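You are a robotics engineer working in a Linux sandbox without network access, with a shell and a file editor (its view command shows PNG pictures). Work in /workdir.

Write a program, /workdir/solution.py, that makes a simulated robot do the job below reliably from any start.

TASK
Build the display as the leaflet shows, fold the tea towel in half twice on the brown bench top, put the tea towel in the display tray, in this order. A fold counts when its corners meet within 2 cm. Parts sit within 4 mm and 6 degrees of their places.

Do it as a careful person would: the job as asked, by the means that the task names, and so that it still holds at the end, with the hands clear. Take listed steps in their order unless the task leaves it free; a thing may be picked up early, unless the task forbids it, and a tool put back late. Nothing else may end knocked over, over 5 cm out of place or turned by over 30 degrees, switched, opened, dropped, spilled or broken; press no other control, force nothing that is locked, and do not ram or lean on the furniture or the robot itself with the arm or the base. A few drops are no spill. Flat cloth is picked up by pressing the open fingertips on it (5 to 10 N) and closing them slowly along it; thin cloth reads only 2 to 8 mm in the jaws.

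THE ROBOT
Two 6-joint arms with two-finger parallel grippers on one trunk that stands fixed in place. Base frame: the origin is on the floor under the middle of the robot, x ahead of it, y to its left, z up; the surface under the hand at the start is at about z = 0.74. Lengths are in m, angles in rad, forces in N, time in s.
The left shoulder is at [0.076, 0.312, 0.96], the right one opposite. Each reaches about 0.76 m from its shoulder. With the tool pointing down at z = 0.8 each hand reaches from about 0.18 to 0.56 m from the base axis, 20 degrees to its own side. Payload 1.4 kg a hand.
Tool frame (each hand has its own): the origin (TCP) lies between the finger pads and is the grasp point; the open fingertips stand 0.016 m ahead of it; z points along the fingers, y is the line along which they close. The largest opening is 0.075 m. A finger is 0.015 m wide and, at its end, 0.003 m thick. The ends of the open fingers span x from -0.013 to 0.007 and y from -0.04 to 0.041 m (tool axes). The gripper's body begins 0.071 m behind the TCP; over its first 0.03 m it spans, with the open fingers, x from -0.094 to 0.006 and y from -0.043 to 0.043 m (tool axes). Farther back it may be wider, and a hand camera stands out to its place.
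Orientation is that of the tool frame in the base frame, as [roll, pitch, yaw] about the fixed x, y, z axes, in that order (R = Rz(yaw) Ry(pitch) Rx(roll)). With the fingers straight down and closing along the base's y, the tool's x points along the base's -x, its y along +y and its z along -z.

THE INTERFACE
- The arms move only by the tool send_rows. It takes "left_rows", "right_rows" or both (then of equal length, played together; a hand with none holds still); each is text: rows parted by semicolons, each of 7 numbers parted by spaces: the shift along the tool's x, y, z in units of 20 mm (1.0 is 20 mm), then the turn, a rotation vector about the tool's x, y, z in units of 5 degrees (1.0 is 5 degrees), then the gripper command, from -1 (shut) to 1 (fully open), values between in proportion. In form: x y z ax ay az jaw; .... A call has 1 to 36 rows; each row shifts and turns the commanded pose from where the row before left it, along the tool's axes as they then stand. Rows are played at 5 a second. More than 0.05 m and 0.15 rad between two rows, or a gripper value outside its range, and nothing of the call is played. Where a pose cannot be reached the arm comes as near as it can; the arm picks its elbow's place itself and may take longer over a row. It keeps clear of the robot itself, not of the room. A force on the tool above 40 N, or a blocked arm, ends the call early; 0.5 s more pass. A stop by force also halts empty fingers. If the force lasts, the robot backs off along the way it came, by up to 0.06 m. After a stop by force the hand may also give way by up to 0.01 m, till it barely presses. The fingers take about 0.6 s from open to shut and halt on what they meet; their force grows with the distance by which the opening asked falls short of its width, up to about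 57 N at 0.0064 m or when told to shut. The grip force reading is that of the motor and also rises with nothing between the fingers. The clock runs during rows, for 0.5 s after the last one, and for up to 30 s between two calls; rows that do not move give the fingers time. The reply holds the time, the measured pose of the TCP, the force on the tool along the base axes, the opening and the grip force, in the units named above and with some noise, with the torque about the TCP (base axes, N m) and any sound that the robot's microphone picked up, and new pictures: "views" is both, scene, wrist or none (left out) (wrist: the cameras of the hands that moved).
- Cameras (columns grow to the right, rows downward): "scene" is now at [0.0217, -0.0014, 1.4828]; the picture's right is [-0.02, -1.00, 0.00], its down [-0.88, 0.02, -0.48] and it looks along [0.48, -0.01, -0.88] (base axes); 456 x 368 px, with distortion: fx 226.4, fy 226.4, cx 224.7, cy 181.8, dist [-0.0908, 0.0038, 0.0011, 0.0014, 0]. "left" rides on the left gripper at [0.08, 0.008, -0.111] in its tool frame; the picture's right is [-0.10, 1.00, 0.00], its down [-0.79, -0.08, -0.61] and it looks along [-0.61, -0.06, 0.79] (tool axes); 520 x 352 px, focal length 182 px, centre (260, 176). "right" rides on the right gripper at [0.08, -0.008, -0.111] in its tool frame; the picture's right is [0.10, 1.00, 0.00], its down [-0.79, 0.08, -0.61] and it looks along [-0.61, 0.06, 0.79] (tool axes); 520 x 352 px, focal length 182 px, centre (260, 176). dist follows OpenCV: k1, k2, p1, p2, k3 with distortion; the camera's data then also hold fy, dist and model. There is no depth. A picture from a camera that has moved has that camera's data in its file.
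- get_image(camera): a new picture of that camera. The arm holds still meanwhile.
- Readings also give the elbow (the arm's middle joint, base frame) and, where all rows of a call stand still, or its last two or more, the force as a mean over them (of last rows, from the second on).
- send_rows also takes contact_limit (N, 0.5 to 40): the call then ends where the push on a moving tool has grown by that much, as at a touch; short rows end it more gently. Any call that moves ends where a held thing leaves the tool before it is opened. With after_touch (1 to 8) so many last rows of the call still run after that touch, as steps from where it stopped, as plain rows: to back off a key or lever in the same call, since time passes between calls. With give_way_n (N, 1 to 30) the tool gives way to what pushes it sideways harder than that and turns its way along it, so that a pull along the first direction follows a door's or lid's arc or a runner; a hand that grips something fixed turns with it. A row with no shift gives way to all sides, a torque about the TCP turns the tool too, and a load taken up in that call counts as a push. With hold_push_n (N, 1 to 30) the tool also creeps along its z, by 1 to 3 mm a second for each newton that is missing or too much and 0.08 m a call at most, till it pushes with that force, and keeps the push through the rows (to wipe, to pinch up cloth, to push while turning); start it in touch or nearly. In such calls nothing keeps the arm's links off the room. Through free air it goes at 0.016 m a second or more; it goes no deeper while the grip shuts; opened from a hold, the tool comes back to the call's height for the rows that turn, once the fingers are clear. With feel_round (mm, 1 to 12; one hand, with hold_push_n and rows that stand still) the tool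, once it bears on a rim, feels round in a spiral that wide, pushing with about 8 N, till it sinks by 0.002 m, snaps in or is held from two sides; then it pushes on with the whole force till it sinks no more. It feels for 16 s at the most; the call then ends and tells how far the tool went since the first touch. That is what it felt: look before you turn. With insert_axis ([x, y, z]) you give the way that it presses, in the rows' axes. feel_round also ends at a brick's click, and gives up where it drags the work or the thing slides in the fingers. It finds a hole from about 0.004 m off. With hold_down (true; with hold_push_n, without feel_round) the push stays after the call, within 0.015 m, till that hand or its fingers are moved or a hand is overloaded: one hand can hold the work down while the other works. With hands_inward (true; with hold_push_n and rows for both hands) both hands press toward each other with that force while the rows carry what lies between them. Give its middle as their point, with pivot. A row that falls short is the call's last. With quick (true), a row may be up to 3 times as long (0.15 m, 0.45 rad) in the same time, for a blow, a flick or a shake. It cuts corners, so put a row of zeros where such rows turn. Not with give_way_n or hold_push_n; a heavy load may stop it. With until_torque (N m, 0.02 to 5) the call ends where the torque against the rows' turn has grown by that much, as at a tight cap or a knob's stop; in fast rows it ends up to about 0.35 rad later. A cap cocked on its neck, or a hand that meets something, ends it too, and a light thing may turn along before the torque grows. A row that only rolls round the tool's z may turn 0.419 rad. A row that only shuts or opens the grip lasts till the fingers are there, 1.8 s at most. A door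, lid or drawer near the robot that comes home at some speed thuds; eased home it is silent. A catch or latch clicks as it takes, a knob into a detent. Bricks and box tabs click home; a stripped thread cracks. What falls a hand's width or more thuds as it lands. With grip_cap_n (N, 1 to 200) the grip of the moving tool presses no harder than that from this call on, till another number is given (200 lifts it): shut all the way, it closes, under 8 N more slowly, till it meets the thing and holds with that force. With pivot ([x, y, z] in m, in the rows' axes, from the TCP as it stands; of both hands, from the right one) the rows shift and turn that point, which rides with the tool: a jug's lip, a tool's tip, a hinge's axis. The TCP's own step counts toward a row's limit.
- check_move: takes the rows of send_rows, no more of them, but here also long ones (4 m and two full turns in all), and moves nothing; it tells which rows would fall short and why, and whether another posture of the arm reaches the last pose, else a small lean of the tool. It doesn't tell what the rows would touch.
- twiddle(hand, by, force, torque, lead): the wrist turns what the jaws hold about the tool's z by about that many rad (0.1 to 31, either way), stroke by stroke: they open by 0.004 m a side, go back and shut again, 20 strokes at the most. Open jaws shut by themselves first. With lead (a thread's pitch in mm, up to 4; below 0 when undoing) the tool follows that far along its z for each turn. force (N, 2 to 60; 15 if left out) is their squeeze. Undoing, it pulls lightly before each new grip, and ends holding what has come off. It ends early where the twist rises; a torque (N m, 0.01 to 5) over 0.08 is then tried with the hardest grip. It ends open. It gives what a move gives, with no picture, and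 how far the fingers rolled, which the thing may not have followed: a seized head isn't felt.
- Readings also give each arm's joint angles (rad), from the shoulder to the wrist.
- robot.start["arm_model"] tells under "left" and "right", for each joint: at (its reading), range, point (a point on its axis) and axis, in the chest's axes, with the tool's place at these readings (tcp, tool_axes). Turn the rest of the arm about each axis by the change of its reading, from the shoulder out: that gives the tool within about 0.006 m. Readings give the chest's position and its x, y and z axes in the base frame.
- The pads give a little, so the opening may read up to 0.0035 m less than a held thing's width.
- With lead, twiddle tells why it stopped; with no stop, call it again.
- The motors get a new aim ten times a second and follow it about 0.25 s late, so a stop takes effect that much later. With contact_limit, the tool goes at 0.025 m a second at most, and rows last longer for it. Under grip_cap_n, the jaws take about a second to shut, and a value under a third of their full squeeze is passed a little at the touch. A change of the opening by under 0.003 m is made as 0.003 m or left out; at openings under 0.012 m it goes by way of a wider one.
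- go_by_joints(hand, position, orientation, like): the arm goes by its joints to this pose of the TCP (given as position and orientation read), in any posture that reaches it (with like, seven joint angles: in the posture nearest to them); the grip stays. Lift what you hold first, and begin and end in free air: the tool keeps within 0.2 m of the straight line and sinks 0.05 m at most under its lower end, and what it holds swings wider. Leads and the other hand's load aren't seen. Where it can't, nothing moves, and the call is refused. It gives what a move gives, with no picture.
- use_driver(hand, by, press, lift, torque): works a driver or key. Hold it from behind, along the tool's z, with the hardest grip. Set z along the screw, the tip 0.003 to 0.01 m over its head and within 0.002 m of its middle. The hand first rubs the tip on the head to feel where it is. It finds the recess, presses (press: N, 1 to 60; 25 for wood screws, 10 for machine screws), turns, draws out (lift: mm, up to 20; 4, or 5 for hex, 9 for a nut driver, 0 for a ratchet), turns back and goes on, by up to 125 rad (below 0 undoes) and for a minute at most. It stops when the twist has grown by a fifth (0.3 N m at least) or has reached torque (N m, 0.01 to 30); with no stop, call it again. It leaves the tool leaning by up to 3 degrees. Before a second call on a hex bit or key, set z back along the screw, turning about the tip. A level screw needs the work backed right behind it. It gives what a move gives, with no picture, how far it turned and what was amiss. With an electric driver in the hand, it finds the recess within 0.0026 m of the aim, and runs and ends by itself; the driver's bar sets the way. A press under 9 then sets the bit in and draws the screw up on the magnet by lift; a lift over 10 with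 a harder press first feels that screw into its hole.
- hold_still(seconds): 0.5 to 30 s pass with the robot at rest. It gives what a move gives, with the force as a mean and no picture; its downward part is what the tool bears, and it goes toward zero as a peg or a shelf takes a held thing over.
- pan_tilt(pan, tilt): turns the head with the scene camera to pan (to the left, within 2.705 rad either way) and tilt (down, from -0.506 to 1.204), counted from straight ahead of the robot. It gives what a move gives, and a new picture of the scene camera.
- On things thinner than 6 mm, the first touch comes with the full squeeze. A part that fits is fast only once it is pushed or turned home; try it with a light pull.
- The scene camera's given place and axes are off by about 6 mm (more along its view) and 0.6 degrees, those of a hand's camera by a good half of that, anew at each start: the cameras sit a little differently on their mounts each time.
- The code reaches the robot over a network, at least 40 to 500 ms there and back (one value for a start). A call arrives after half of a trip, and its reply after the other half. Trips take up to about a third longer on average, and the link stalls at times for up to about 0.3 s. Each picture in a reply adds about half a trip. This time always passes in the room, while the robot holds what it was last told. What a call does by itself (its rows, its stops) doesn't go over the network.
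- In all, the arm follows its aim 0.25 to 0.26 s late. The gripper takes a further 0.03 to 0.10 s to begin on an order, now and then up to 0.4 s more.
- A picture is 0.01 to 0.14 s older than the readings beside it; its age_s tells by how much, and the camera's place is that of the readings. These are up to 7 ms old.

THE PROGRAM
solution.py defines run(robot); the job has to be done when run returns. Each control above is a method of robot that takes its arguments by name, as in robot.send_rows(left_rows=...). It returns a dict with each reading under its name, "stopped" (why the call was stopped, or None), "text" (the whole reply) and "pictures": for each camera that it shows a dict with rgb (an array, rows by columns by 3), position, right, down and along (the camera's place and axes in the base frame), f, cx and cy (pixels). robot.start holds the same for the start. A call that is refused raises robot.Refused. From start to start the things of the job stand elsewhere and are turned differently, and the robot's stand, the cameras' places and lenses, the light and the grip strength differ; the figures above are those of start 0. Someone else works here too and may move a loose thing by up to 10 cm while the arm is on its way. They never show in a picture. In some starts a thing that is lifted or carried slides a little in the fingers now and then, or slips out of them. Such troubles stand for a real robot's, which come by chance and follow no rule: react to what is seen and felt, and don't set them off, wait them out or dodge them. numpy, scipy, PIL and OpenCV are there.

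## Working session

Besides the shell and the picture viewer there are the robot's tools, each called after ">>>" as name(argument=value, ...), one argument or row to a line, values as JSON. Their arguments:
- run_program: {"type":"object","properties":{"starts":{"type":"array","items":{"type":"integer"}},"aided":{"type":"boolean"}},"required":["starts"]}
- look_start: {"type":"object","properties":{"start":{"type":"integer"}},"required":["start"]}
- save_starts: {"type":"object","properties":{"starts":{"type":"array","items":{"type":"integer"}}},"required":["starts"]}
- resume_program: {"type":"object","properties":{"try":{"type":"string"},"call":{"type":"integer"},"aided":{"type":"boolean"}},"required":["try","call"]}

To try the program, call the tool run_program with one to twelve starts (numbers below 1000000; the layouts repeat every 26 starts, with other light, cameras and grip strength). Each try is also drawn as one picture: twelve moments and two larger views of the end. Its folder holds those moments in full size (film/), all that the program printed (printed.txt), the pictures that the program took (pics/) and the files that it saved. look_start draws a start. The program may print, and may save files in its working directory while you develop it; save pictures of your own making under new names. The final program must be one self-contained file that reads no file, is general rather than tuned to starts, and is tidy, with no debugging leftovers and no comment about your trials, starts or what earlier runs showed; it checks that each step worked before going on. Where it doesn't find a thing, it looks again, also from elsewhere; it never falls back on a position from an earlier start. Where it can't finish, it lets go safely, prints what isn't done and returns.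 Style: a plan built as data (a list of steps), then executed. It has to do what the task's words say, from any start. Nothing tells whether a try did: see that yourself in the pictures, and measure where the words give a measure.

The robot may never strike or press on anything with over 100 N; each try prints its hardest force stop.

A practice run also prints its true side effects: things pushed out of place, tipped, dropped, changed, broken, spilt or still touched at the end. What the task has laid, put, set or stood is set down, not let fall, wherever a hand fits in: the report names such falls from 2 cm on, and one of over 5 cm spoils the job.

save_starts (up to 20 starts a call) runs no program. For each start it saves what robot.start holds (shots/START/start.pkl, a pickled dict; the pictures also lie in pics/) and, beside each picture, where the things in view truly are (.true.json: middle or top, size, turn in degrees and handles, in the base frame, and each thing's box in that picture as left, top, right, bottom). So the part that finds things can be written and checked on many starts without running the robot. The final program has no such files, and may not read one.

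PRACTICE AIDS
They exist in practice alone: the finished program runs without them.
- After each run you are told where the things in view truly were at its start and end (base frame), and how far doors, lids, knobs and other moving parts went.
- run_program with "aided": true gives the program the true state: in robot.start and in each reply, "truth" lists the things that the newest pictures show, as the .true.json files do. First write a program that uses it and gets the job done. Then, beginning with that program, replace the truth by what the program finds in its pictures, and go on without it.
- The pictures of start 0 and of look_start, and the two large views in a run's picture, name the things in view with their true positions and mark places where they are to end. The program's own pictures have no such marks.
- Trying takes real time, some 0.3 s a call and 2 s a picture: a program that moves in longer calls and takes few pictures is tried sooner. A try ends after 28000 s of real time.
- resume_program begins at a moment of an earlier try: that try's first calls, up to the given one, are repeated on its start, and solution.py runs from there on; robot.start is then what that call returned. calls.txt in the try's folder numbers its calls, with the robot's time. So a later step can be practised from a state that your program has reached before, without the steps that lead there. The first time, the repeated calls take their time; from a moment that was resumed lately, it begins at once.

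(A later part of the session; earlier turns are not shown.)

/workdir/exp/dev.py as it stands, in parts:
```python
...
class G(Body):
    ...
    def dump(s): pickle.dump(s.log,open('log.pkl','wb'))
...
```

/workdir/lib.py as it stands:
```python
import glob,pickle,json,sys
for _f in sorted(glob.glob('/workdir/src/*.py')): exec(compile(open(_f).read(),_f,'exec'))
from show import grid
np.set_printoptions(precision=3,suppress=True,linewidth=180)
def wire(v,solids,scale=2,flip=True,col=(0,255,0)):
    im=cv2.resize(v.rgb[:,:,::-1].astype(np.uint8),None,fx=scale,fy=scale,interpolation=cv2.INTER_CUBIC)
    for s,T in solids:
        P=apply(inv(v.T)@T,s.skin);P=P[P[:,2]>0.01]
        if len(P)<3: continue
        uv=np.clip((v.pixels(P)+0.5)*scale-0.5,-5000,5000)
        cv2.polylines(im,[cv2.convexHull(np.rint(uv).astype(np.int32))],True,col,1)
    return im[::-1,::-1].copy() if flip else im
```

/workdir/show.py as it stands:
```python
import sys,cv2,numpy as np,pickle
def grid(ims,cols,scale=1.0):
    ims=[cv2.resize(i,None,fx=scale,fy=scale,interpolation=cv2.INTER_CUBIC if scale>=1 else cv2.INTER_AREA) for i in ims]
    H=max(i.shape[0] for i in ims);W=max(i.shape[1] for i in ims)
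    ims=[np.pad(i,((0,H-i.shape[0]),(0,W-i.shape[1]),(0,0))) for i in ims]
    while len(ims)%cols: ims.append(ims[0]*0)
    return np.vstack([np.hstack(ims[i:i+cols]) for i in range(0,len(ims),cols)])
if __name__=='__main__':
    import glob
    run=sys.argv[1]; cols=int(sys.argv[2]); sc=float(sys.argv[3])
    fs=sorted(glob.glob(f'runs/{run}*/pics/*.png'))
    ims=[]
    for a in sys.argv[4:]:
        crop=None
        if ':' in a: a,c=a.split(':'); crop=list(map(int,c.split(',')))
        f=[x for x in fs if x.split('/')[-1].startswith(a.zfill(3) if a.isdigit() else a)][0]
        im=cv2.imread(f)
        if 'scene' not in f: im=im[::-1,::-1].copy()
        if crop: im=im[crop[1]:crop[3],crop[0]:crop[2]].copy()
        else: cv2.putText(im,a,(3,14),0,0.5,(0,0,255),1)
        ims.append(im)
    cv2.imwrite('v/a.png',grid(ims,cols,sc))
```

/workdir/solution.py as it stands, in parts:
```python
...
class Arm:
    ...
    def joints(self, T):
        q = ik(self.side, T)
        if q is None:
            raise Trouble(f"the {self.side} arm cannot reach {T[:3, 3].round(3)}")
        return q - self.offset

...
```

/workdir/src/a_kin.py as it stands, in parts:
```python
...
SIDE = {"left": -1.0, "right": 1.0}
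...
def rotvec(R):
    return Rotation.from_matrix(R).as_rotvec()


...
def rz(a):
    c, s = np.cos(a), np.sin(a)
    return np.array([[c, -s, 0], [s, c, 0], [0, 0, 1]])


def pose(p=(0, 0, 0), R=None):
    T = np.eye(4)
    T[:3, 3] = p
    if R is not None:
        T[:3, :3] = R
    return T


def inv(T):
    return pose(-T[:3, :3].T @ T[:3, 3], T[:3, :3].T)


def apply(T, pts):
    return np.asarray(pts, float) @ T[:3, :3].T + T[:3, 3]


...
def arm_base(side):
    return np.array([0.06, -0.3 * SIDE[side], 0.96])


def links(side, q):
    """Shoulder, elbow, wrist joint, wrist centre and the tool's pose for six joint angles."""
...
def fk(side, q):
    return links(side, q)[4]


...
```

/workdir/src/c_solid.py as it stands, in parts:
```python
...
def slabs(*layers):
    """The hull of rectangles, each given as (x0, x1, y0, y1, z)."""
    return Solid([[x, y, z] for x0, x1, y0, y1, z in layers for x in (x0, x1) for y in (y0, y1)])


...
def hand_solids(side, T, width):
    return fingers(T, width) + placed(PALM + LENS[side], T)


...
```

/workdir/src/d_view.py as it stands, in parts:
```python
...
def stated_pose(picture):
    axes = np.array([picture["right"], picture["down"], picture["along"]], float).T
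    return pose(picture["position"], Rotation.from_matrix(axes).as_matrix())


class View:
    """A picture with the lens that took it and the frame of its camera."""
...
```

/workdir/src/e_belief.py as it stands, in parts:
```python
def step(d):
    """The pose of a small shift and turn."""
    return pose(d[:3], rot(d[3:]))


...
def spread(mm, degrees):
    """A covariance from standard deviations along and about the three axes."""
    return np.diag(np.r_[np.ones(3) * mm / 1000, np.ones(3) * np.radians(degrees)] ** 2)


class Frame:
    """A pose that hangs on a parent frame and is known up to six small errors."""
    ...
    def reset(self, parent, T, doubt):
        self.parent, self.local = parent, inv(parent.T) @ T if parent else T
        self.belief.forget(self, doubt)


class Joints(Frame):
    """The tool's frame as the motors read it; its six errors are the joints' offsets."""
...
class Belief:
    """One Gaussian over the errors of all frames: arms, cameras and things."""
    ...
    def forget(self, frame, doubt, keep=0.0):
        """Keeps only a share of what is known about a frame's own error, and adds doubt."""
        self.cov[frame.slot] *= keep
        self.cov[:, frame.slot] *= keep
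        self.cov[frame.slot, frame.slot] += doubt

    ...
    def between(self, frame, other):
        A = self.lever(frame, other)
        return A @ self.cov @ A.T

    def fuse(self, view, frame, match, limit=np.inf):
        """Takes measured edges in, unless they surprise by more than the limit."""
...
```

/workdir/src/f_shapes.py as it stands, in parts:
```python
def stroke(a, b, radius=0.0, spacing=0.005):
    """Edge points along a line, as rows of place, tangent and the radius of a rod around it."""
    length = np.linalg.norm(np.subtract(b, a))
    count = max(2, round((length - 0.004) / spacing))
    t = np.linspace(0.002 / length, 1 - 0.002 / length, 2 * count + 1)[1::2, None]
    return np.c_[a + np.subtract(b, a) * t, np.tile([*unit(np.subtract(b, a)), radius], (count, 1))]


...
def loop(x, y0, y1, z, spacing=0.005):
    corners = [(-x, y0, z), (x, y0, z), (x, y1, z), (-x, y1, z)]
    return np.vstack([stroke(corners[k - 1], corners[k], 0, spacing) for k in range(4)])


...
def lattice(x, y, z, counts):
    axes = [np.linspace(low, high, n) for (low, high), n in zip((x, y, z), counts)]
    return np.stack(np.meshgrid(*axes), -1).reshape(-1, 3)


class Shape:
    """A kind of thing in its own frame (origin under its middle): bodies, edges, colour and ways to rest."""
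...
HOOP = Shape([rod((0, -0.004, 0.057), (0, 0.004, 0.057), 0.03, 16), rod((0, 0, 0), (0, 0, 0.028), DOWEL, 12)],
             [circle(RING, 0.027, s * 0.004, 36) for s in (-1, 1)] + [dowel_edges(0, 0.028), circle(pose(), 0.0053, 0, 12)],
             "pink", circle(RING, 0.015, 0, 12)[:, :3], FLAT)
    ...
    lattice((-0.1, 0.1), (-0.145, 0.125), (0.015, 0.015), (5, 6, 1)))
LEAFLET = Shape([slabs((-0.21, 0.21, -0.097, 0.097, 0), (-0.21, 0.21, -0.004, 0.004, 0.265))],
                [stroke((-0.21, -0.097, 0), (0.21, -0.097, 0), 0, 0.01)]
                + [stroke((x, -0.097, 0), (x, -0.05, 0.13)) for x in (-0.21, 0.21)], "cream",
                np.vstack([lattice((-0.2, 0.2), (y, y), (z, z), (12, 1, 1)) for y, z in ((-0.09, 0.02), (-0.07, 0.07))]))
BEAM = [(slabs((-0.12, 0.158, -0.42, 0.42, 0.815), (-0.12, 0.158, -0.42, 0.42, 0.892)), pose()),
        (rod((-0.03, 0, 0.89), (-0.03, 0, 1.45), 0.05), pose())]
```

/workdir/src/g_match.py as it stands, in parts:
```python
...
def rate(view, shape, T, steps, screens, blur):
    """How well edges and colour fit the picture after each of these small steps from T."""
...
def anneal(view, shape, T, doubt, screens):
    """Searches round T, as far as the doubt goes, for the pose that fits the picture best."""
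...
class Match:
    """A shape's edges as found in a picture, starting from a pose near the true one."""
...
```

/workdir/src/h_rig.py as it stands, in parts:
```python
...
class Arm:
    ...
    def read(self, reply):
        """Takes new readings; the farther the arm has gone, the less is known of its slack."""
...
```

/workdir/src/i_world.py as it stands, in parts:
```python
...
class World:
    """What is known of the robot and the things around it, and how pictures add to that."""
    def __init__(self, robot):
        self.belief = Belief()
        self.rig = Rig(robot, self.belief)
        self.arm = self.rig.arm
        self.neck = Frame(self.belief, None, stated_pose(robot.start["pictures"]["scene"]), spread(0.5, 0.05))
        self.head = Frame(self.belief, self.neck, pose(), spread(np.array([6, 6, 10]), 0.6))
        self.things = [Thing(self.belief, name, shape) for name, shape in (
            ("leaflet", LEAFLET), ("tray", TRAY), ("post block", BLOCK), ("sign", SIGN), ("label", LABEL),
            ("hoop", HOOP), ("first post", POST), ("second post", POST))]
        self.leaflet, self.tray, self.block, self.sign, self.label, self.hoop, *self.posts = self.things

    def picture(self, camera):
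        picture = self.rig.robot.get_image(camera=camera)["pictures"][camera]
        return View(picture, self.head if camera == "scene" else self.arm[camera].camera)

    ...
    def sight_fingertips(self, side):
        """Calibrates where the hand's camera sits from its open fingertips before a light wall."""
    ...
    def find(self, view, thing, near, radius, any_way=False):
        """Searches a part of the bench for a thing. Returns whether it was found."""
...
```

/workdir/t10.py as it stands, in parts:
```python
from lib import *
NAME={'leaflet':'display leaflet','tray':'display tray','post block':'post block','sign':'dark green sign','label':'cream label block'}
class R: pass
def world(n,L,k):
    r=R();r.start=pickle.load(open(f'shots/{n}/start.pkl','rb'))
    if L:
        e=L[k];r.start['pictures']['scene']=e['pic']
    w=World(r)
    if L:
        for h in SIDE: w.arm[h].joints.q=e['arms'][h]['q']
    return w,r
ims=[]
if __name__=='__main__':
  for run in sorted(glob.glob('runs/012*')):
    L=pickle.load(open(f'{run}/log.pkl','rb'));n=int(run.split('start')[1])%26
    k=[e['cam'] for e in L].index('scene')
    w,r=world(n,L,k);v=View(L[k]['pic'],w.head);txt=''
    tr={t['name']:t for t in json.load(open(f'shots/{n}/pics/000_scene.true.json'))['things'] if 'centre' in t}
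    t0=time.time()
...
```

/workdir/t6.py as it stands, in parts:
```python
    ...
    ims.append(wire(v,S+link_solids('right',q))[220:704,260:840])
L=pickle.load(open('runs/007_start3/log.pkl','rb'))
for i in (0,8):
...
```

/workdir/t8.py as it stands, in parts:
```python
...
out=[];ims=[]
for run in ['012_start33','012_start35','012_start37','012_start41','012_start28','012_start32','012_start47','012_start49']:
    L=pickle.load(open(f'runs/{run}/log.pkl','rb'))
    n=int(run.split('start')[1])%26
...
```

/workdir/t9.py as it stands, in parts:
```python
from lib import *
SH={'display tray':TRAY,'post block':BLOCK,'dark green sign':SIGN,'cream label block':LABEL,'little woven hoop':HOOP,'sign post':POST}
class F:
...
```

View /workdir/v/a.png

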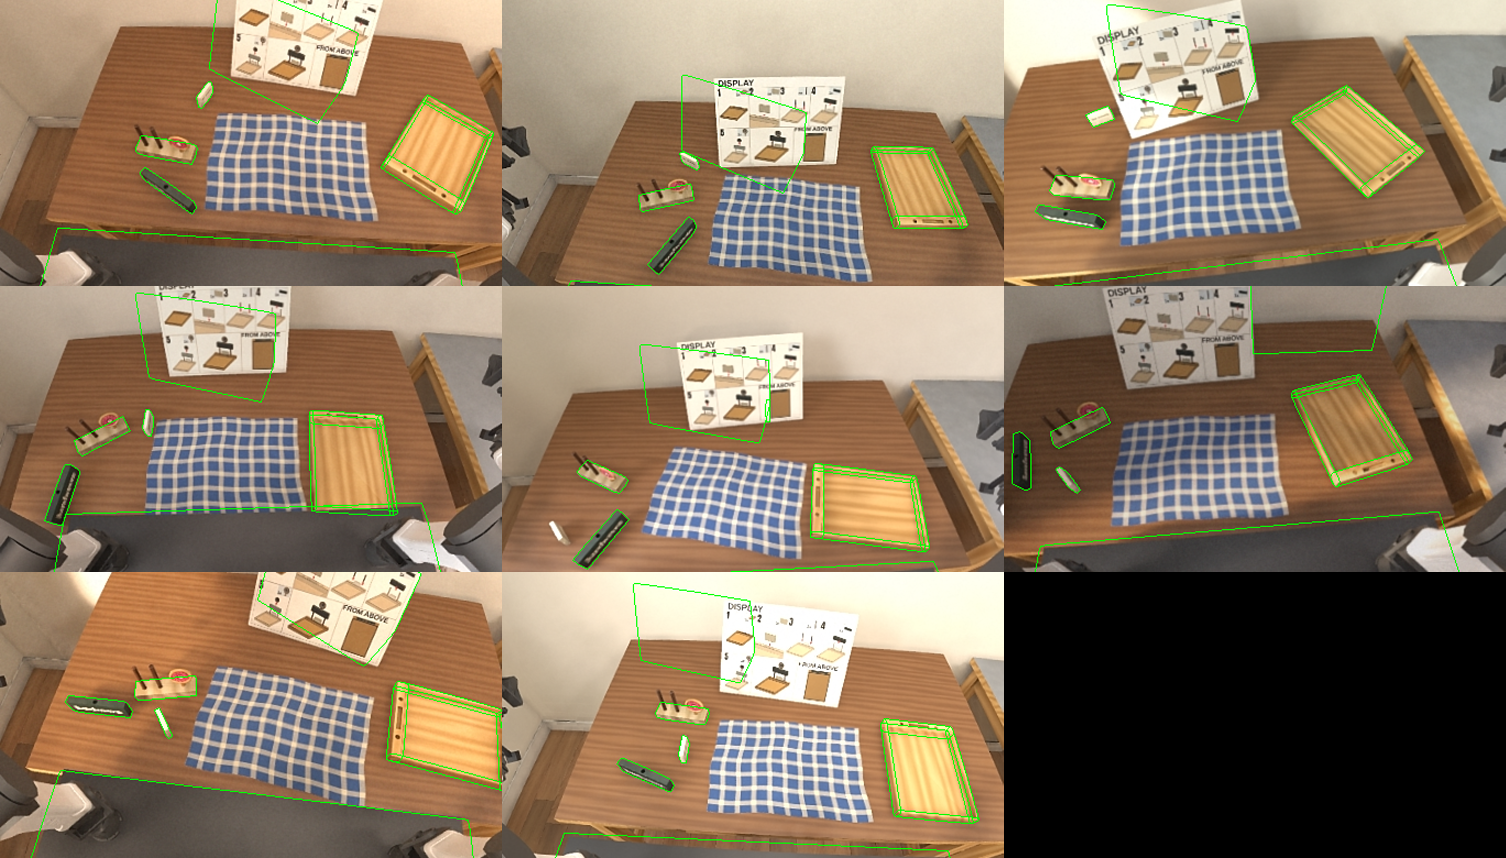

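```bash
cd /workdir && python3 - <<'E'
s=open('/workdir/src/f_shapes.py').read()
a=s.index("LEAFLET =");b=s.index("BEAM =")
s=s[:a]+'''LEAFLET = Shape([slabs((-0.21, 0.21, -0.097, 0.097, 0), (-0.21, 0.21, -0.004, 0.004, 0.265))],
                [loop(0.21, -0.097, 0.097, 0, 0.01)]
                + [stroke((x, y, 0), (x, y / 2, 0.135), 0, 0.01) for x in (-0.21, 0.21) for y in (-0.097, 0.097)],
                "cream", lattice((-0.2, 0.2), (-0.08, 0.08), (0.03, 0.03), (10, 3, 1)))
'''+s[b:]
open('/workdir/src/f_shapes.py','w').write(s)
E
cat > t11.py <<'E'
from t10 import *
for run in sorted(glob.glob('runs/012*')):
    L=pickle.load(open(f'{run}/log.pkl','rb'));n=int(run.split('start')[1])%26
    r=R();r.start=pickle.load(open(f'shots/{n}/start.pkl','rb'));r.start['pictures']['scene']=L[2]['pic']
    w=World(r)
    def setq(e):
        for h in SIDE:
            a=w.arm[h]
            if np.abs(a.q-e['arms'][h]['q']).max()>0: a.hand.local=np.eye(4);w.belief.forget(a.hand,SLACK)
            a.joints.q=e['arms'][h]['q']
        r.get_image=lambda camera:dict(pictures={camera:e['pic']})
    txt=''
    for e in L[:2]:
        setq(e);h=e['cam'];m0=w.arm[h].camera.local;ok=w.sight_fingertips(h)
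        txt+='%s %.0f %s '%(ok,w.belief.surprise,((w.arm[h].camera.local@inv(m0)@np.r_[FINGERTIP,1])[:3]-FINGERTIP).round(4)*1000)
    setq(L[2]);v=w.picture('scene')
    for th in w.things[:5]: ok=w.find(v,th,np.array([0.5,0]),0.9);txt+=' s%.2f'%w.last.score if ok else ' NO'
    sc=[rate(v,HOOP,w.block.T@pose([s*0.05,0,0.004]),np.zeros((1,6)),[],1.2)[0] for s in (1,-1)]
    if sc[1]>sc[0]: w.block.reset(None,w.block.T@pose(R=rz(np.pi)),STANDING)
    for th,x in zip([w.hoop]+w.posts,(0.05,-0.015,-0.06)): th.reset(w.block,w.block.T@pose([x,0,0.004]),SEATED);th.known=True
    print(n,txt,np.round(sc,2))
    ims.append(wire(v,w.leaflet.solids,1,False)[:180,100:360])
    if len(L)<4: continue
    txt=''
    for e in L[3:]:
        setq(e);v=w.picture(e['cam'])
        for th in ([w.tray] if e['cam']=='right' else w.things[2:]):
            w.last=None;ok=w.see(v,th)
            txt+='%s%s '%(th.name[0],'-' if w.last is None else '%.1f/%.0f'%(w.last.score,w.belief.surprise) if ok else 'NO(%.1f,%.1f)'%(w.last.quality,w.last.score))
    print('  ',txt)
    tr={t['name']:t for t in json.load(open(f'shots/{n}/pics/000_scene.true.json'))['things'] if 'centre' in t}
    print('  ',[((th.middle-tr[NAME[th.name]]['centre'])*1000).round(1) for th in w.things[1:5]],[np.degrees(a.joints.local).round(1) for a in w.arm.values()])
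cv2.imwrite('v/a.png',grid(ims,4,1.1))
E
python3 t11.py
```

```text
2 True 3 [-3.7  0.7  3.5] False 47 [-0. -0.  0.]  s0.83 s1.48 s0.94 s1.14 s1.45 [0.24 1.29]
6 True 8 [-2.   0.2  8.3] True 0 [-1.5  1.1 -0.2]  s1.00 s1.38 s1.13 s1.37 s1.36 [0.21 1.17]
7 True 1 [-0.1 -2.9  0.4] True 2 [-1.2 -2.   2.9]  s1.40 s1.52 s1.17 s1.25 s1.47 [1.2  0.39]
   p1.3/6 s1.2/5 l1.6/3 h1.6/3 f1.4/0 s1.4/0 t1.4/3 p1.3/3 s1.1/11 l1.5/1 hNO(0.4,0.6) f1.4/2 s1.5/2 t1.4/1 p1.3/1 s1.4/7 l1.5/1 h1.2/13 f1.3/7 s1.5/1 t1.5/1 p1.4/2 s1.2/6 l1.3/2 h1.4/10 f1.2/4 s0.9/6 t1.5/2 p1.4/3 s1.5/4 l- h1.4/4 f1.3/3 s- t1.6/5 p1.4/1 s0.9/2 l1.4/2 h1.5/2 f1.3/2 s1.4/1 t1.4/3 
   [array([-3.5,  3.6,  0.4]), array([-6.8,  6.7, -0.3]), array([-5.5,  6.2, -1.8]), array([-6.9,  7.4,  0.5])] [array([ 0.1,  0.2,  0.2,  2.1,  0.6, -4.5]), array([-0.2, -0.5,  0.3,  1.1, -1.1,  2. ])]
9 True 6 [-2.8 -4.1  5.5] True 7 [-3.6 -0.4  6.8]  s0.90 s1.46 s1.16 s1.29 s1.51 [0.19 1.14]
   p1.1/3 s- l1.4/2 h1.5/4 f1.4/2 s1.3/11 p1.1/9 s1.2/13 l- h1.4/1 f1.4/1 s1.5/14 t1.4/2 p1.3/6 s0.7/11 l1.3/1 h1.4/1 f1.2/1 s1.3/4 t1.4/2 p1.3/2 s- l1.4/3 h1.3/1 f1.4/1 s1.2/16 t1.3/5 p1.3/2 s1.0/22 l1.5/2 h1.3/2 f1.1/1 s1.2/0 t1.2/4 p1.2/1 s- l1.4/1 h1.4/2 f1.4/1 s1.2/5 t1.4/5 
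   [array([-1.2,  1.9,  0.3]), array([20.8, -3.4, -0.2]), array([21.9,  1.7,  0.8]), array([18.2, -4. , -0.7])] [array([-0.1, -0.5, -0.7, -3.9, -1.2, -0.1]), array([-0.1, -0.8,  0.2,  1.9, -0.9, -0.3])]
11 True 8 [-5.7 -1.9  6.1] True 3 [-4.2 -1.4  2.7]  s1.30 s1.48 s1.09 s1.33 NO [0.39 1.09]
   p1.1/2 s1.2/3 l- h1.5/4 f1.4/0 s1.5/0 t1.1/1 p1.1/11 s1.0/10 l- h1.3/7 f1.5/1 s- t1.1/7 p1.2/1 s0.7/8 l- h1.5/6 f1.4/3 s1.4/0 t1.2/0 p1.2/1 s0.8/1 l- h1.5/1 f1.4/2 s1.5/0 t- p1.2/10 s- l- h1.5/1 f1.4/1 s1.4/0 t- p1.2/1 s- l- h1.5/0 f1.3/1 s1.4/0 t- 
   [array([-11.1,   3.3,  -0.5]), array([-5.3, -0.2, -0.8]), array([-6.1,  0.7, -0.2]), array([-331., -539., -740.])] [array([ 0.1, -0.9,  0.7,  1.4,  0.1, -1.1]), array([-0.1, -2.1,  2.8,  2.9, -1.6,  0.9])]
15 True 2 [-3.5  1.7  2.4] True 3 [-2.9  3.5  2.2]  s1.38 s1.34 s1.08 s0.96 s1.52 [1.02 0.15]
   p1.2/1 s1.2/1 l1.3/4 h1.4/7 f1.4/1 s1.5/1 t1.5/3 p1.3/3 s1.3/1 l1.4/3 h1.5/13 f1.2/2 s1.4/1 t1.4/9 p1.3/0 s1.2/1 l1.5/1 h1.4/0 f1.4/0 s1.2/1 t1.4/2 p1.2/2 s0.9/2 l1.1/4 h1.2/2 f1.4/1 s1.4/0 t1.4/2 p1.3/2 s1.3/0 l1.6/1 h- f1.5/1 s1.4/0 t1.5/5 p1.3/2 s1.2/1 l1.2/2 h1.4/2 f1.4/1 s1.4/1 t1.3/2 
   [array([-7.6,  3.6, -0.6]), array([ 4.4,  1.5, -1.1]), array([5.6, 2.9, 0.4]), array([3.8, 2.4, 0. ])] [array([-0.2, -0.7,  0.5, -1.1, -0.3,  0.3]), array([-0.3, -0.3,  0.5,  2.1, -1.1,  2.5])]
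21 True 4 [-5.3 -3.5  0.5] True 1 [-0.  -1.4  2.1]  s1.37 s1.29 s1.18 s1.31 s1.36 [0.19 1.23]
23 True 2 [-3.   2.4  1.6] True 1 [-2.4 -0.6  0.8]  s0.75 s1.33 s1.17 s1.21 s1.45 [0.22 1.21]
```

View /workdir/v/a.png

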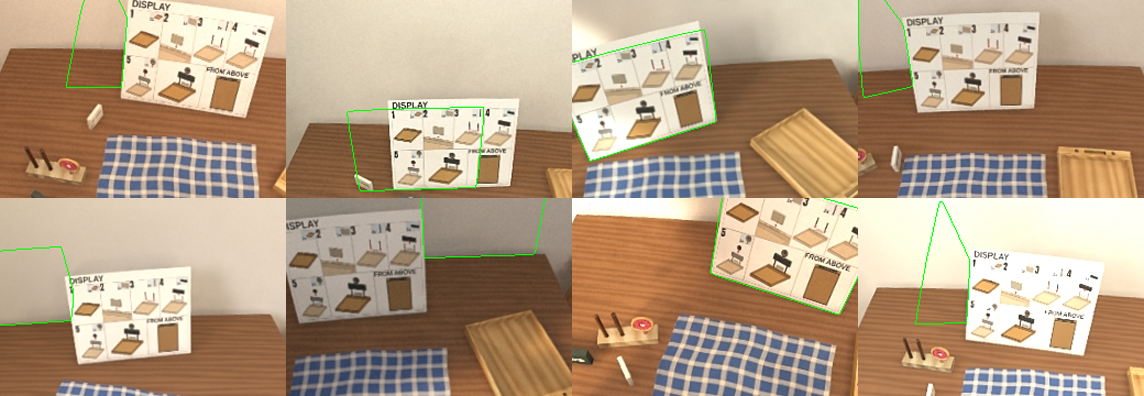

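```bash
cd /workdir && cat > t12.py <<'E'
from lib import *
SH={'display tray':TRAY,'post block':BLOCK,'dark green sign':SIGN,'cream label block':LABEL,'little woven hoop':HOOP,'sign post':POST}
def truepose(t): return pose(np.array(t['centre'])-[0,0,t['size'][2]/2],rz(np.radians(t['yaw'])))
out={}
for run in ['007_start3','007_start9','007_start12','012_start33','012_start35','012_start37','012_start41']:
    L=pickle.load(open(f'runs/{run}/log.pkl','rb'));n=int(run.split('start')[1])%26
    tr=[t for t in json.load(open(f'shots/{n}/pics/000_scene.true.json'))['things'] if t['name'] in SH and 'centre' in t]
    tr.sort(key=lambda t:list(SH).index(t['name']))
    B=Belief();things=[Frame(B,None,truepose(t),spread(np.array([.4,.4,.2]),np.array([.1,.1,.3]))) for t in tr]
    for h in SIDE:
      J=None
      for e in L:
        if e['cam']!=h or e['tag']!='view': continue
        q=e['q'] if 'q' in e else e['arms'][h]['q'];aim=e['aim'] if 'q' in e else e['arms'][h]['aim']
        if J is None: J=Joints(B,h,q);H=Frame(B,J,np.eye(4),spread(2,0.5));C=Frame(B,H,inv(J.T)@stated_pose(e['pic']),spread(3,0.4));M=C.local
        J.q=q;H.local=np.eye(4);B.forget(H,spread(6,1.2));v=View(e['pic'],C);k=0
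        for t,f in zip(tr,things):
            if (h=='right')!=('tray' in t['name']) or t['name'] in('sign post','little woven hoop'): continue
            sh=SH[t['name']]
            scr=[(s,g.T,0.001) for u,g in zip(tr,things) if g is not f for s in SH[u['name']].solids]+[(s,T,0.004) for s,T in hand_solids(h,H.T,0.075)[:7]]
            D=B.between(f,C)+spread(1,0.5);m=Match(v,sh,anneal(v,sh,f.T,D,scr),D,scr)
            if m.good and B.fuse(v,f,m,40): k+=1
        class Z: 
            def twist(s): return np.zeros((6,len(B.cov)))
        if k: out.setdefault((run,h),[]).append(dict(q=q,aim=aim,T=C.T,M=M,cov=B.between(C,Z())))
pickle.dump(out,open('fit2.pkl','wb'))
E
python3 t12.py; cat > t13.py <<'E'
from lib import *
from scipy.optimize import least_squares
D=pickle.load(open('fit2.pkl','rb'))
def grav(h,q):
    def U(q):
        s,e,j,c,T=links(h,q);return 9.81*(1.2*(s[2]+e[2])/2+0.5*e[2]+0.9*(e[2]+j[2])/2+0.4*j[2]+0.4*c[2]+0.8*apply(T,[-0.04,0,-0.11])[2])
    return np.array([(U(q+np.eye(6)[k]*1e-5)-U(q))/1e-5 for k in range(6)])
for V in D.items():
    for e in V[1]: e['g']=grav(V[0][1],e['q']);e['s']=np.clip((e['aim']-e['q'])/np.radians(0.4),-1,1)
def err(h,e,x,tool,G,S,GS):
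    T=fk(h,e['q']+x[:6]+G*e['g']+S*e['s']+GS*np.tanh(e['g']/0.1))@step(x[12:18]*tool)@e['M']@step(x[6:12]);d=inv(T)@e['T'];return np.r_[d[:3,3],rotvec(d[:3,:3])]
pr=np.r_[np.radians([.3,3,4,4,2,2]),[.003]*3,[.007]*3,[.004]*3,[.04]*3]
def fit(key,tool,G=0,S=0,GS=0):
    h=key[1];W=[np.linalg.inv(np.linalg.cholesky(e['cov']+spread(1.0,0.25))) for e in D[key]]
    f=lambda x:np.r_[np.concatenate([w@err(h,e,x,tool,G,S,GS) for w,e in zip(W,D[key])]),x/pr]
    s=least_squares(f,np.zeros(18),x_scale=pr);return s
if __name__=='__main__':
  for key in D:
    a,b=fit(key,0),fit(key,1);h=key[1]
    tcp=np.array([(e['T']@inv(e['M']@step(a.x[6:12])))[:3,3]-fk(h,e['q'])[:3,3] for e in D[key]])*1000
    print(key,len(D[key]),'cost %.0f %.0f'%(2*a.cost,2*b.cost),np.degrees(a.x[:6]).round(1),'tcp',tcp.mean(0).round(0),tcp.std(0).round(0),'|',np.degrees(b.x[:6]).round(1),np.degrees(b.x[15:]).round(1))
E
python3 t13.py
```

```text
('007_start3', 'left') 16 cost 245 244 [ 0.1  3.5 -6.5  6.6 -0.3 -0.4] tcp [-0. -2.  3.] [2. 3. 2.] | [ 0.1  3.5 -6.5  6.6 -0.3 -0.2] [-0.2  0.1  0.2]
('007_start3', 'right') 16 cost 298 294 [ 0.1  1.8 -2.5  3.2 -0.6 -3.1] tcp [-1.  1. -0.] [3. 2. 4.] | [ 0.1  1.8 -2.5  3.2 -0.6 -1.5] [-0.5  0.5 -1.8]
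('007_start9', 'right') 11 cost 288 284 [ 0.1  1.3 -2.1  2.9 -0.3 -1.8] tcp [-1.  1.  1.] [4. 2. 4.] | [ 0.1  1.3 -2.1  2.9 -0.3 -1. ] [-0.6  0.2 -0.8]
('007_start12', 'left') 7 cost 63 54 [ 1.  -1.5  3.  -3.8  1.4 -1.4] tcp [ 2. -1. -5.] [3. 1. 2.] | [ 1.  -1.4  3.3 -4.3  1.4 -1. ] [0.1 0.6 0.3]
('007_start12', 'right') 16 cost 37 34 [ 0.2 -0.1  0.6 -0.8  0.1 -0.4] tcp [ 0.  0. -2.] [1. 1. 1.] | [ 0.2 -0.1  0.6 -0.8  0.1 -0.1] [-0.2  0.3 -0.2]
('012_start33', 'left') 6 cost 96 89 [ 1.   0.9 -0.8  2.2  0.6 -3.8] tcp [-4. -4. -3.] [3. 1. 4.] | [ 1.   0.7 -0.6  1.9  0.6 -1.6] [0.2 0.9 2.3]
('012_start33', 'right') 6 cost 91 88 [-1.1  1.  -0.8  0.8 -1.   1.6] tcp [ 0. -4. -4.] [6. 2. 2.] | [-1.1  1.  -0.7  0.6 -1.1  0.9] [0.1 0.4 0.6]
('012_start35', 'left') 6 cost 180 161 [-0.7 -0.8  1.4 -4.7 -0.4  0.4] tcp [6. 6. 3.] [2. 2. 9.] | [-0.5 -0.4  1.1 -4.5 -0.1  0.2] [ 1.6 -0.8 -0.5]
('012_start35', 'right') 5 cost 44 42 [-0.3  0.2  0.1  1.4 -0.6 -1.9] tcp [-5. -0. -1.] [1. 2. 4.] | [-0.3  0.1  0.1  1.5 -0.6 -0.8] [ 0.2  0.2 -1.3]
('012_start37', 'left') 6 cost 63 57 [-0.1  0.4 -0.2  0.6 -0.1 -0.8] tcp [-1.  0. -2.] [1. 1. 2.] | [-0.1  0.3 -0.1  0.6 -0.3 -0.1] [-0.6 -0.1  0.9]
('012_start37', 'right') 3 cost 71 53 [ 0.2 -4.   5.   0.8 -2.1  1.7] tcp [-8. 14. -9.] [ 4.  2. 13.] | [ 0.  -5.1  6.2  0.1 -2.5  0.3] [0.2 1.5 1.6]
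('012_start41', 'left') 6 cost 29 26 [-0.5 -0.5  0.8 -1.4 -0.8  0.7] tcp [1. 1. 0.] [1. 1. 2.] | [-0.5 -0.5  0.9 -1.5 -0.7  0.2] [ 0.4  0.  -0.7]
('012_start41', 'right') 6 cost 83 80 [-0.3  0.4 -0.8  2.1 -0.9  1.6] tcp [-3.  1.  0.] [3. 2. 5.] | [-0.3  0.3 -0.6  2.  -0.8  0.9] [-0.6  0.3  0.7]
```

```bash
cd /workdir && cat > t14.py <<'E'
from t13 import *
def fit2(key,extra,sig):
    h=key[1];E=D[key];W=[np.linalg.inv(np.linalg.cholesky(e['cov']+spread(1.0,0.25))) for e in E];q0=np.mean([e['q'] for e in E],0)
    p=np.r_[pr[:12],sig]
    def er(e,x):
        y=x[12:];dq=x[:6].copy();B=np.eye(4);k=0
        for m in extra:
            z=y[k:k+6];k+=6
            if m=='gain': dq+=z*(e['q']-q0)
            if m=='grav': dq+=z*e['g']/np.array([1,5,4,1.5,.7,.15])
            if m=='lash': dq+=z*e['s']
            if m=='glash': dq+=z*np.tanh(e['g']/0.05)
            if m=='base': B=pose(arm_base(h))@step(z*[.4,.4,.4,1,1,1])@pose(-arm_base(h))
            if m=='mount': pass
        T=B@fk(h,e['q']+dq)@e['M']@step(x[6:12]);d=inv(T)@e['T'];return np.r_[d[:3,3],rotvec(d[:3,:3])]
    s=least_squares(lambda x:np.r_[np.concatenate([w@er(e,x) for w,e in zip(W,E)]),x/p],np.zeros(len(p)),x_scale=p)
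    s.res=np.array([er(e,s.x) for e in E]);return s
for key in list(D)[:5]:
    if len(D[key])<10: continue
    for ex in [[],['gain'],['grav'],['lash'],['glash'],['base'],['gain','lash'],['base','lash'],['base','lash','grav']]:
        s=fit2(key,ex,np.full(6*len(ex),0.015));print(key[0][4:],key[1][0],ex,'%.0f'%(2*s.cost),np.degrees(s.x[12:]).round(1),(s.res.std(0)*[1e3,1e3,1e3,57,57,57]).round(1))
E
python3 t14.py
```

```text
start3 l [] 245 [] [4.1 2.6 2.  0.3 0.4 0.2]
start3 l ['gain'] 139 [-1.3  0.3  1.6 -0.1  0.7  0. ] [3.3 1.9 1.5 0.3 0.5 0.3]
start3 l ['grav'] 189 [-0.   0.8  0.1 -1.9  1.6  0.2] [4.  2.3 1.7 0.3 0.4 0.3]
start3 l ['lash'] 193 [-0.3 -0.1  0.1  0.1  0.1 -0.1] [3.7 2.4 1.6 0.3 0.4 0.1]
start3 l ['glash'] 206 [ 0.  -0.3  0.3 -0.3  0.3  0.2] [3.8 2.6 1.9 0.3 0.4 0.3]
start3 l ['base'] 66 [ 2.1 -0.1  0.7 -0.1 -0.1  0.1] [2.2 1.7 1.3 0.3 0.4 0.2]
start3 l ['gain', 'lash'] 109 [-0.8  0.7  1.9 -0.1  0.8  0.1 -0.3 -0.1 -0.   0.  -0.  -0.1] [3.  1.8 1.  0.3 0.5 0.2]
start3 l ['base', 'lash'] 45 [ 1.9 -0.   0.7 -0.  -0.2  0.  -0.2 -0.1 -0.   0.1 -0.  -0.1] [2.  1.5 0.8 0.3 0.4 0.1]
start3 l ['base', 'lash', 'grav'] 43 [ 1.9 -0.   0.5 -0.  -0.2  0.  -0.2 -0.1 -0.   0.  -0.  -0.  -0.  -0.1 -0.1 -0.8 -0.   0.3] [2.  1.5 0.8 0.3 0.4 0.1]
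start3 r [] 298 [] [3.9 3.6 3.  0.5 0.6 0.5]
start3 r ['gain'] 250 [-0.5  1.7  1.8  0.2 -0.8 -0.1] [2.9 3.4 2.9 0.5 0.6 0.5]
start3 r ['grav'] 284 [-0.  -0.3  0.3 -1.7 -0.8  0.1] [3.5 3.3 3.  0.5 0.6 0.5]
start3 r ['lash'] 271 [-0.2 -0.1  0.  -0.1 -0.2  0.1] [4.  3.2 2.8 0.5 0.6 0.5]
start3 r ['glash'] 282 [ 0.  -0.1  0.1 -0.3 -0.2  0.1] [3.7 3.4 3.1 0.5 0.6 0.5]
start3 r ['base'] 255 [ 1.   0.5  1.1  0.4  1.5 -0.5] [3.  3.4 3.3 0.5 0.6 0.5]
start3 r ['gain', 'lash'] 227 [-0.5  1.6  1.7  0.1 -0.4 -0.1 -0.2 -0.1 -0.  -0.  -0.2  0. ] [3.  3.2 2.8 0.5 0.5 0.5]
start3 r ['base', 'lash'] 237 [ 1.   0.4  0.9  0.3  1.1 -0.4 -0.2 -0.1  0.  -0.  -0.1  0. ] [3.1 3.3 3.1 0.5 0.5 0.4]
start3 r ['base', 'lash', 'grav'] 227 [ 1.1  0.3 -0.   0.4  1.1 -0.3 -0.2 -0.1 -0.  -0.1 -0.2  0.  -0.  -0.6  0.  -1.3  0.1  0.1] [2.8 3.3 3.1 0.6 0.5 0.4]
start9 r [] 288 [] [2.8 5.5 3.1 0.5 0.3 0.6]
start9 r ['gain'] 249 [-0.2  0.4  1.2 -0.1 -0.5 -0.3] [2.4 4.9 3.2 0.5 0.4 0.5]
start9 r ['grav'] 268 [-0.   0.3 -1.  -0.9 -0.5 -0.2] [2.5 5.1 3.  0.5 0.3 0.6]
start9 r ['lash'] 253 [-0.3  0.1  0.2  0.3  0.1 -0.2] [2.8 5.1 3.  0.5 0.4 0.5]
start9 r ['glash'] 276 [ 0.  -0.1  0.1 -0.3 -0.1 -0.2] [2.6 5.3 3.2 0.5 0.3 0.6]
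start9 r ['base'] 215 [ 1.6 -0.9  0.2 -0.5  1.3  0.9] [2.5 4.1 3.6 0.5 0.3 0.5]
start9 r ['gain', 'lash'] 232 [-0.3  0.3  0.9 -0.1 -0.8 -0.2 -0.3  0.   0.   0.1  0.2 -0.2] [2.6 4.7 3.2 0.4 0.4 0.5]
start9 r ['base', 'lash'] 187 [ 1.4 -0.8  0.2 -0.7  1.6  0.7 -0.2  0.   0.1  0.3  0.3 -0.1] [2.3 3.9 3.4 0.5 0.3 0.4]
start9 r ['base', 'lash', 'grav'] 179 [ 1.5 -0.8  0.1 -0.8  1.6  0.7 -0.2  0.1  0.2  0.3  0.3 -0.1  0.  -0.3 -1.5 -0.3 -0.2  0.2] [2.  3.6 3.2 0.5 0.3 0.5]
start12 r [] 37 [] [1.  0.9 0.5 0.2 0.2 0.2]
start12 r ['gain'] 35 [-0.  -0.1 -0.1 -0.3  0.  -0.1] [1.  0.9 0.5 0.2 0.2 0.2]
start12 r ['grav'] 35 [-0.  -0.1 -0.2 -0.6  0.   0. ] [1.  0.9 0.5 0.2 0.2 0.2]
start12 r ['lash'] 31 [-0.1 -0.  -0.  -0.1 -0.  -0. ] [0.9 0.9 0.5 0.2 0.2 0.2]
start12 r ['glash'] 33 [ 0.   0.  -0.  -0.1  0.   0.1] [1.  0.9 0.5 0.2 0.2 0.2]
start12 r ['base'] 30 [ 0.1  0.   0.1  0.5 -0.1  0.1] [0.8 0.8 0.5 0.2 0.1 0.2]
start12 r ['gain', 'lash'] 29 [-0.1 -0.  -0.  -0.3  0.1 -0.  -0.1 -0.  -0.  -0.1 -0.1 -0. ] [0.9 0.9 0.5 0.2 0.2 0.2]
start12 r ['base', 'lash'] 25 [ 0.1  0.   0.1  0.5 -0.2  0.2 -0.1 -0.1  0.  -0.1 -0.  -0.1] [0.7 0.7 0.4 0.2 0.1 0.1]
start12 r ['base', 'lash', 'grav'] 22 [-0.1  0.1  0.2  0.6 -0.1  0.2 -0.1 -0.1 -0.  -0.  -0.  -0.1  0.   0.1  0.2 -0.6  0.3 -0. ] [0.7 0.7 0.4 0.1 0.1 0.1]
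```

```bash
cd /workdir && sed -i 's/^for key in list(D)\[:5\]:/for key in (list(D)[:5] if __name__=="__main__" else []):/' t14.py && cat > t15.py <<'E'
from t14 import *
for key in [('007_start3','right'),('007_start9','right')]:
    s=fit2(key,['base','lash'],np.full(12,0.015))
    for e,r in zip(D[key],s.res):
        w=np.linalg.inv(np.linalg.cholesky(e['cov']+spread(1.0,0.25)))@r
        print('%4.0f'%(w@w),(e['T'][:3,:3]@r[:3]*1e3).round(0),np.degrees(e['T'][:3,:3]@r[3:]).round(1),np.sqrt(np.diag(e['cov'])[:3]).round(4)*1e3,np.degrees(e['q']).round(0))
for key in D:
    s=fit2(key,['base','lash'],np.r_[[0.025]*3,[0.005]*3,[0.003]*6]);print(key,len(D[key]),'%.0f'%(2*s.cost),np.degrees(s.x[:6]).round(1),(s.x[12:15]*400).round(0),np.degrees(s.x[15:]).round(1))
E
python3 t15.py
```

```text
 161 [-8.  8. 17.] [-2.3  1.1 -0.8] [2.6 2.7 1.3] [-30.  -2. 130.  30.  65. -31.]
   2 [ 1.  1. -0.] [ 0.3  0.2 -0.1] [1.5 2.1 0.6] [-20.  22.  96.  52.  76.   0.]
   5 [ 2. -3. -0.] [ 0.9  0.4 -0.1] [2.1 1.6 1. ] [-19.  25. 102.  45.  82.  26.]
   2 [-2.  0. -1.] [-0.4 -0.5 -0. ] [3.4 1.7 1.1] [  9.  25. 104.  52. 110. -86.]
   8 [ 1. -0. -0.] [-0.3 -0.6  0.1] [0.8 1.1 0.6] [  3.  46.  78.  61. 102. -19.]
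  12 [ 3. -5. -0.] [1.  0.7 0.3] [2.  1.7 2. ] [ -31.   29.  101.   49.   62. -109.]
   2 [1. 1. 0.] [0.  0.3 0.1] [1.9 1.1 0.7] [-16.  33.  93.  49.  65. -67.]
   2 [-1.  0.  1.] [ 0.  -0.4  0.2] [1.7 1.  0.4] [-11.  52.  57.  79.  98.  70.]
   3 [ 1. -1. -0.] [-0.1 -0.1  0. ] [1.6 1.3 0.6] [  5.  34. 102.  41. 111. -73.]
   2 [ 0.  1. -1.] [ 0.2 -0.3 -0. ] [1.4 1.  0.6] [-21.  28. 106.  35.  81.  53.]
   2 [-1. -2.  0.] [ 0.2 -0.   0.2] [1.3 1.2 0.6] [ -1.  26. 100.  39. 102.  26.]
   2 [ 1. -1. -1.] [0.2 0.3 0.1] [2.5 1.8 1.2] [-17.  15. 112.  42.  85.  19.]
   7 [-1. -4. -1.] [ 0.6 -0.3  0.3] [1.4 1.6 0.7] [ -2.  22. 106.  43. 101.   9.]
   1 [-1.  0.  0.] [ 0.1 -0.3 -0.1] [2.2 1.6 0.7] [-20.  29.  96.  52.  77.  71.]
   9 [ 3.  0. -1.] [0.4 0.5 0.3] [1.5 0.9 0.7] [-17.  27. 103.  39.  70. -76.]
   5 [-0. -2. -1.] [0.4 0.1 0.1] [1.3 0.7 0.5] [ -3.  20. 118.  15. 108.  55.]
  27 [-12.   4.  -5.] [ 0.2 -1.  -0.7] [3.1 1.9 2.4] [-28. -17. 142.  32.  65. -29.]
   4 [-1. -1. -3.] [ 0.2 -0.4 -0. ] [2.5 2.1 1.5] [-17.  11. 112.  48.  77.   4.]
   4 [ 2.  1. -1.] [ 0.2  0.6 -0. ] [1.9 1.2 0.8] [-16.  14. 117.  41.  83.  30.]
   3 [ 1. -1. -1.] [-0.2  0.1  0.4] [2.5 1.6 1.3] [  6.  39.  75.  75. 102.  57.]
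   8 [ 1.  1. -1.] [ 0.1 -0.7  0.2] [1.4 1.6 0.5] [ 17.  18. 113.  52. 110. -78.]
   2 [ 0. -1.  1.] [0.3 0.2 0.5] [1.7 1.1 0.7] [  8.  37.  94.  55. 101. -14.]
 100 [-1. -2. 11.] [-0.3  1.1 -0.4] [2.4 1.2 0.9] [ -29.   18.  118.   43.   62. -108.]
   8 [-0.  1. -2.] [ 0.2 -0.7  0.1] [1.5 1.  0.7] [-12.  22. 110.  42.  65. -63.]
   7 [-1. -2. -1.] [0.3 0.4 0.2] [1.3 1.3 0.6] [-8. 39. 80. 70. 98. 73.]
   1 [ 1. -1. -1.] [0.  0.2 0.2] [1.4 1.  0.7] [ 11.  27. 114.  39. 111. -67.]
  10 [3. 2. 0.] [ 0.5  0.1 -0. ] [2.1 1.2 0.7] [-19.  17. 122.  29.  82.  56.]
('007_start3', 'left') 16 43 [-0.   0.4  0.6  2.6 -0.3 -0.6] [14. -0.  6.] [-0.  -0.   0.  -0.2 -0.1 -0.   0.1 -0.  -0. ]
('007_start3', 'right') 16 243 [-0.2  1.  -0.2  1.4 -0.4 -3.6] [7. 3. 6.] [ 0.1  0.4 -0.2 -0.1 -0.1  0.  -0.  -0.2  0. ]
('007_start9', 'right') 11 208 [ 0.3 -0.5  0.7  1.5 -0.9 -1.5] [ 9. -4. -0.] [-0.5  0.7  0.3 -0.2  0.   0.1  0.2  0.2 -0.1]
('007_start12', 'left') 7 40 [ 0.2 -0.2  1.3 -3.5  1.4 -2. ] [-7. -4.  3.] [ 0.  -0.1 -0.1 -0.1  0.1  0.  -0.  -0.  -0.1]
('007_start12', 'right') 16 27 [ 0.1 -0.1  0.8 -1.   0.4 -0.5] [1. 0. 1.] [ 0.3 -0.1  0.1 -0.1 -0.  -0.  -0.1 -0.  -0. ]
('012_start33', 'left') 6 56 [ 0.1  0.1 -1.5  3.7  0.8 -4.6] [ 7. -7. -8.] [-0.1  0.1 -0.1 -0.   0.1  0.1 -0.1 -0.   0. ]
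('012_start33', 'right') 6 61 [-0.2  0.5 -1.6  2.1 -1.1  2.2] [-0. -8. -9.] [ 0.1  0.  -0.2  0.  -0.1 -0.  -0.1 -0.1  0.1]
('012_start35', 'left') 6 29 [-0.3  0.1 -0.4 -5.  -1.1  0.6] [-19.  -1.  -1.] [-0.   0.   0.2 -0.1 -0.  -0.  -0.1 -0.   0.1]
('012_start35', 'right') 5 19 [ 0.  -0.1  1.6  0.5 -0.6 -1.6] [ 6. -2.  3.] [-0.1  0.1  0.  -0.1 -0.1  0.2  0.1 -0.  -0. ]
('012_start37', 'left') 6 41 [ 0.   0.4 -1.8  2.6  0.1 -0.8] [ 6.  2. -9.] [-0.2 -0.1 -0.  -0.1  0.  -0.   0.2 -0.1  0. ]
('012_start37', 'right') 3 15 [ 0.  -2.5  3.3  3.1 -1.9  1.1] [18. -6. -0.] [ 0.  -0.1  0.   0.   0.   0.   0.1 -0.  -0.1]
('012_start41', 'left') 6 11 [-0.   0.1  0.5 -1.9 -0.8  1.1] [-6.  3.  4.] [-0.2 -0.1  0.  -0.2 -0.  -0.  -0.1 -0.  -0. ]
('012_start41', 'right') 6 17 [-0.1 -0.5  0.1  2.7 -1.   1.8] [10. -5. -4.] [ 0.1  0.  -0.1 -0.1 -0.1  0.1 -0.  -0.   0. ]
```

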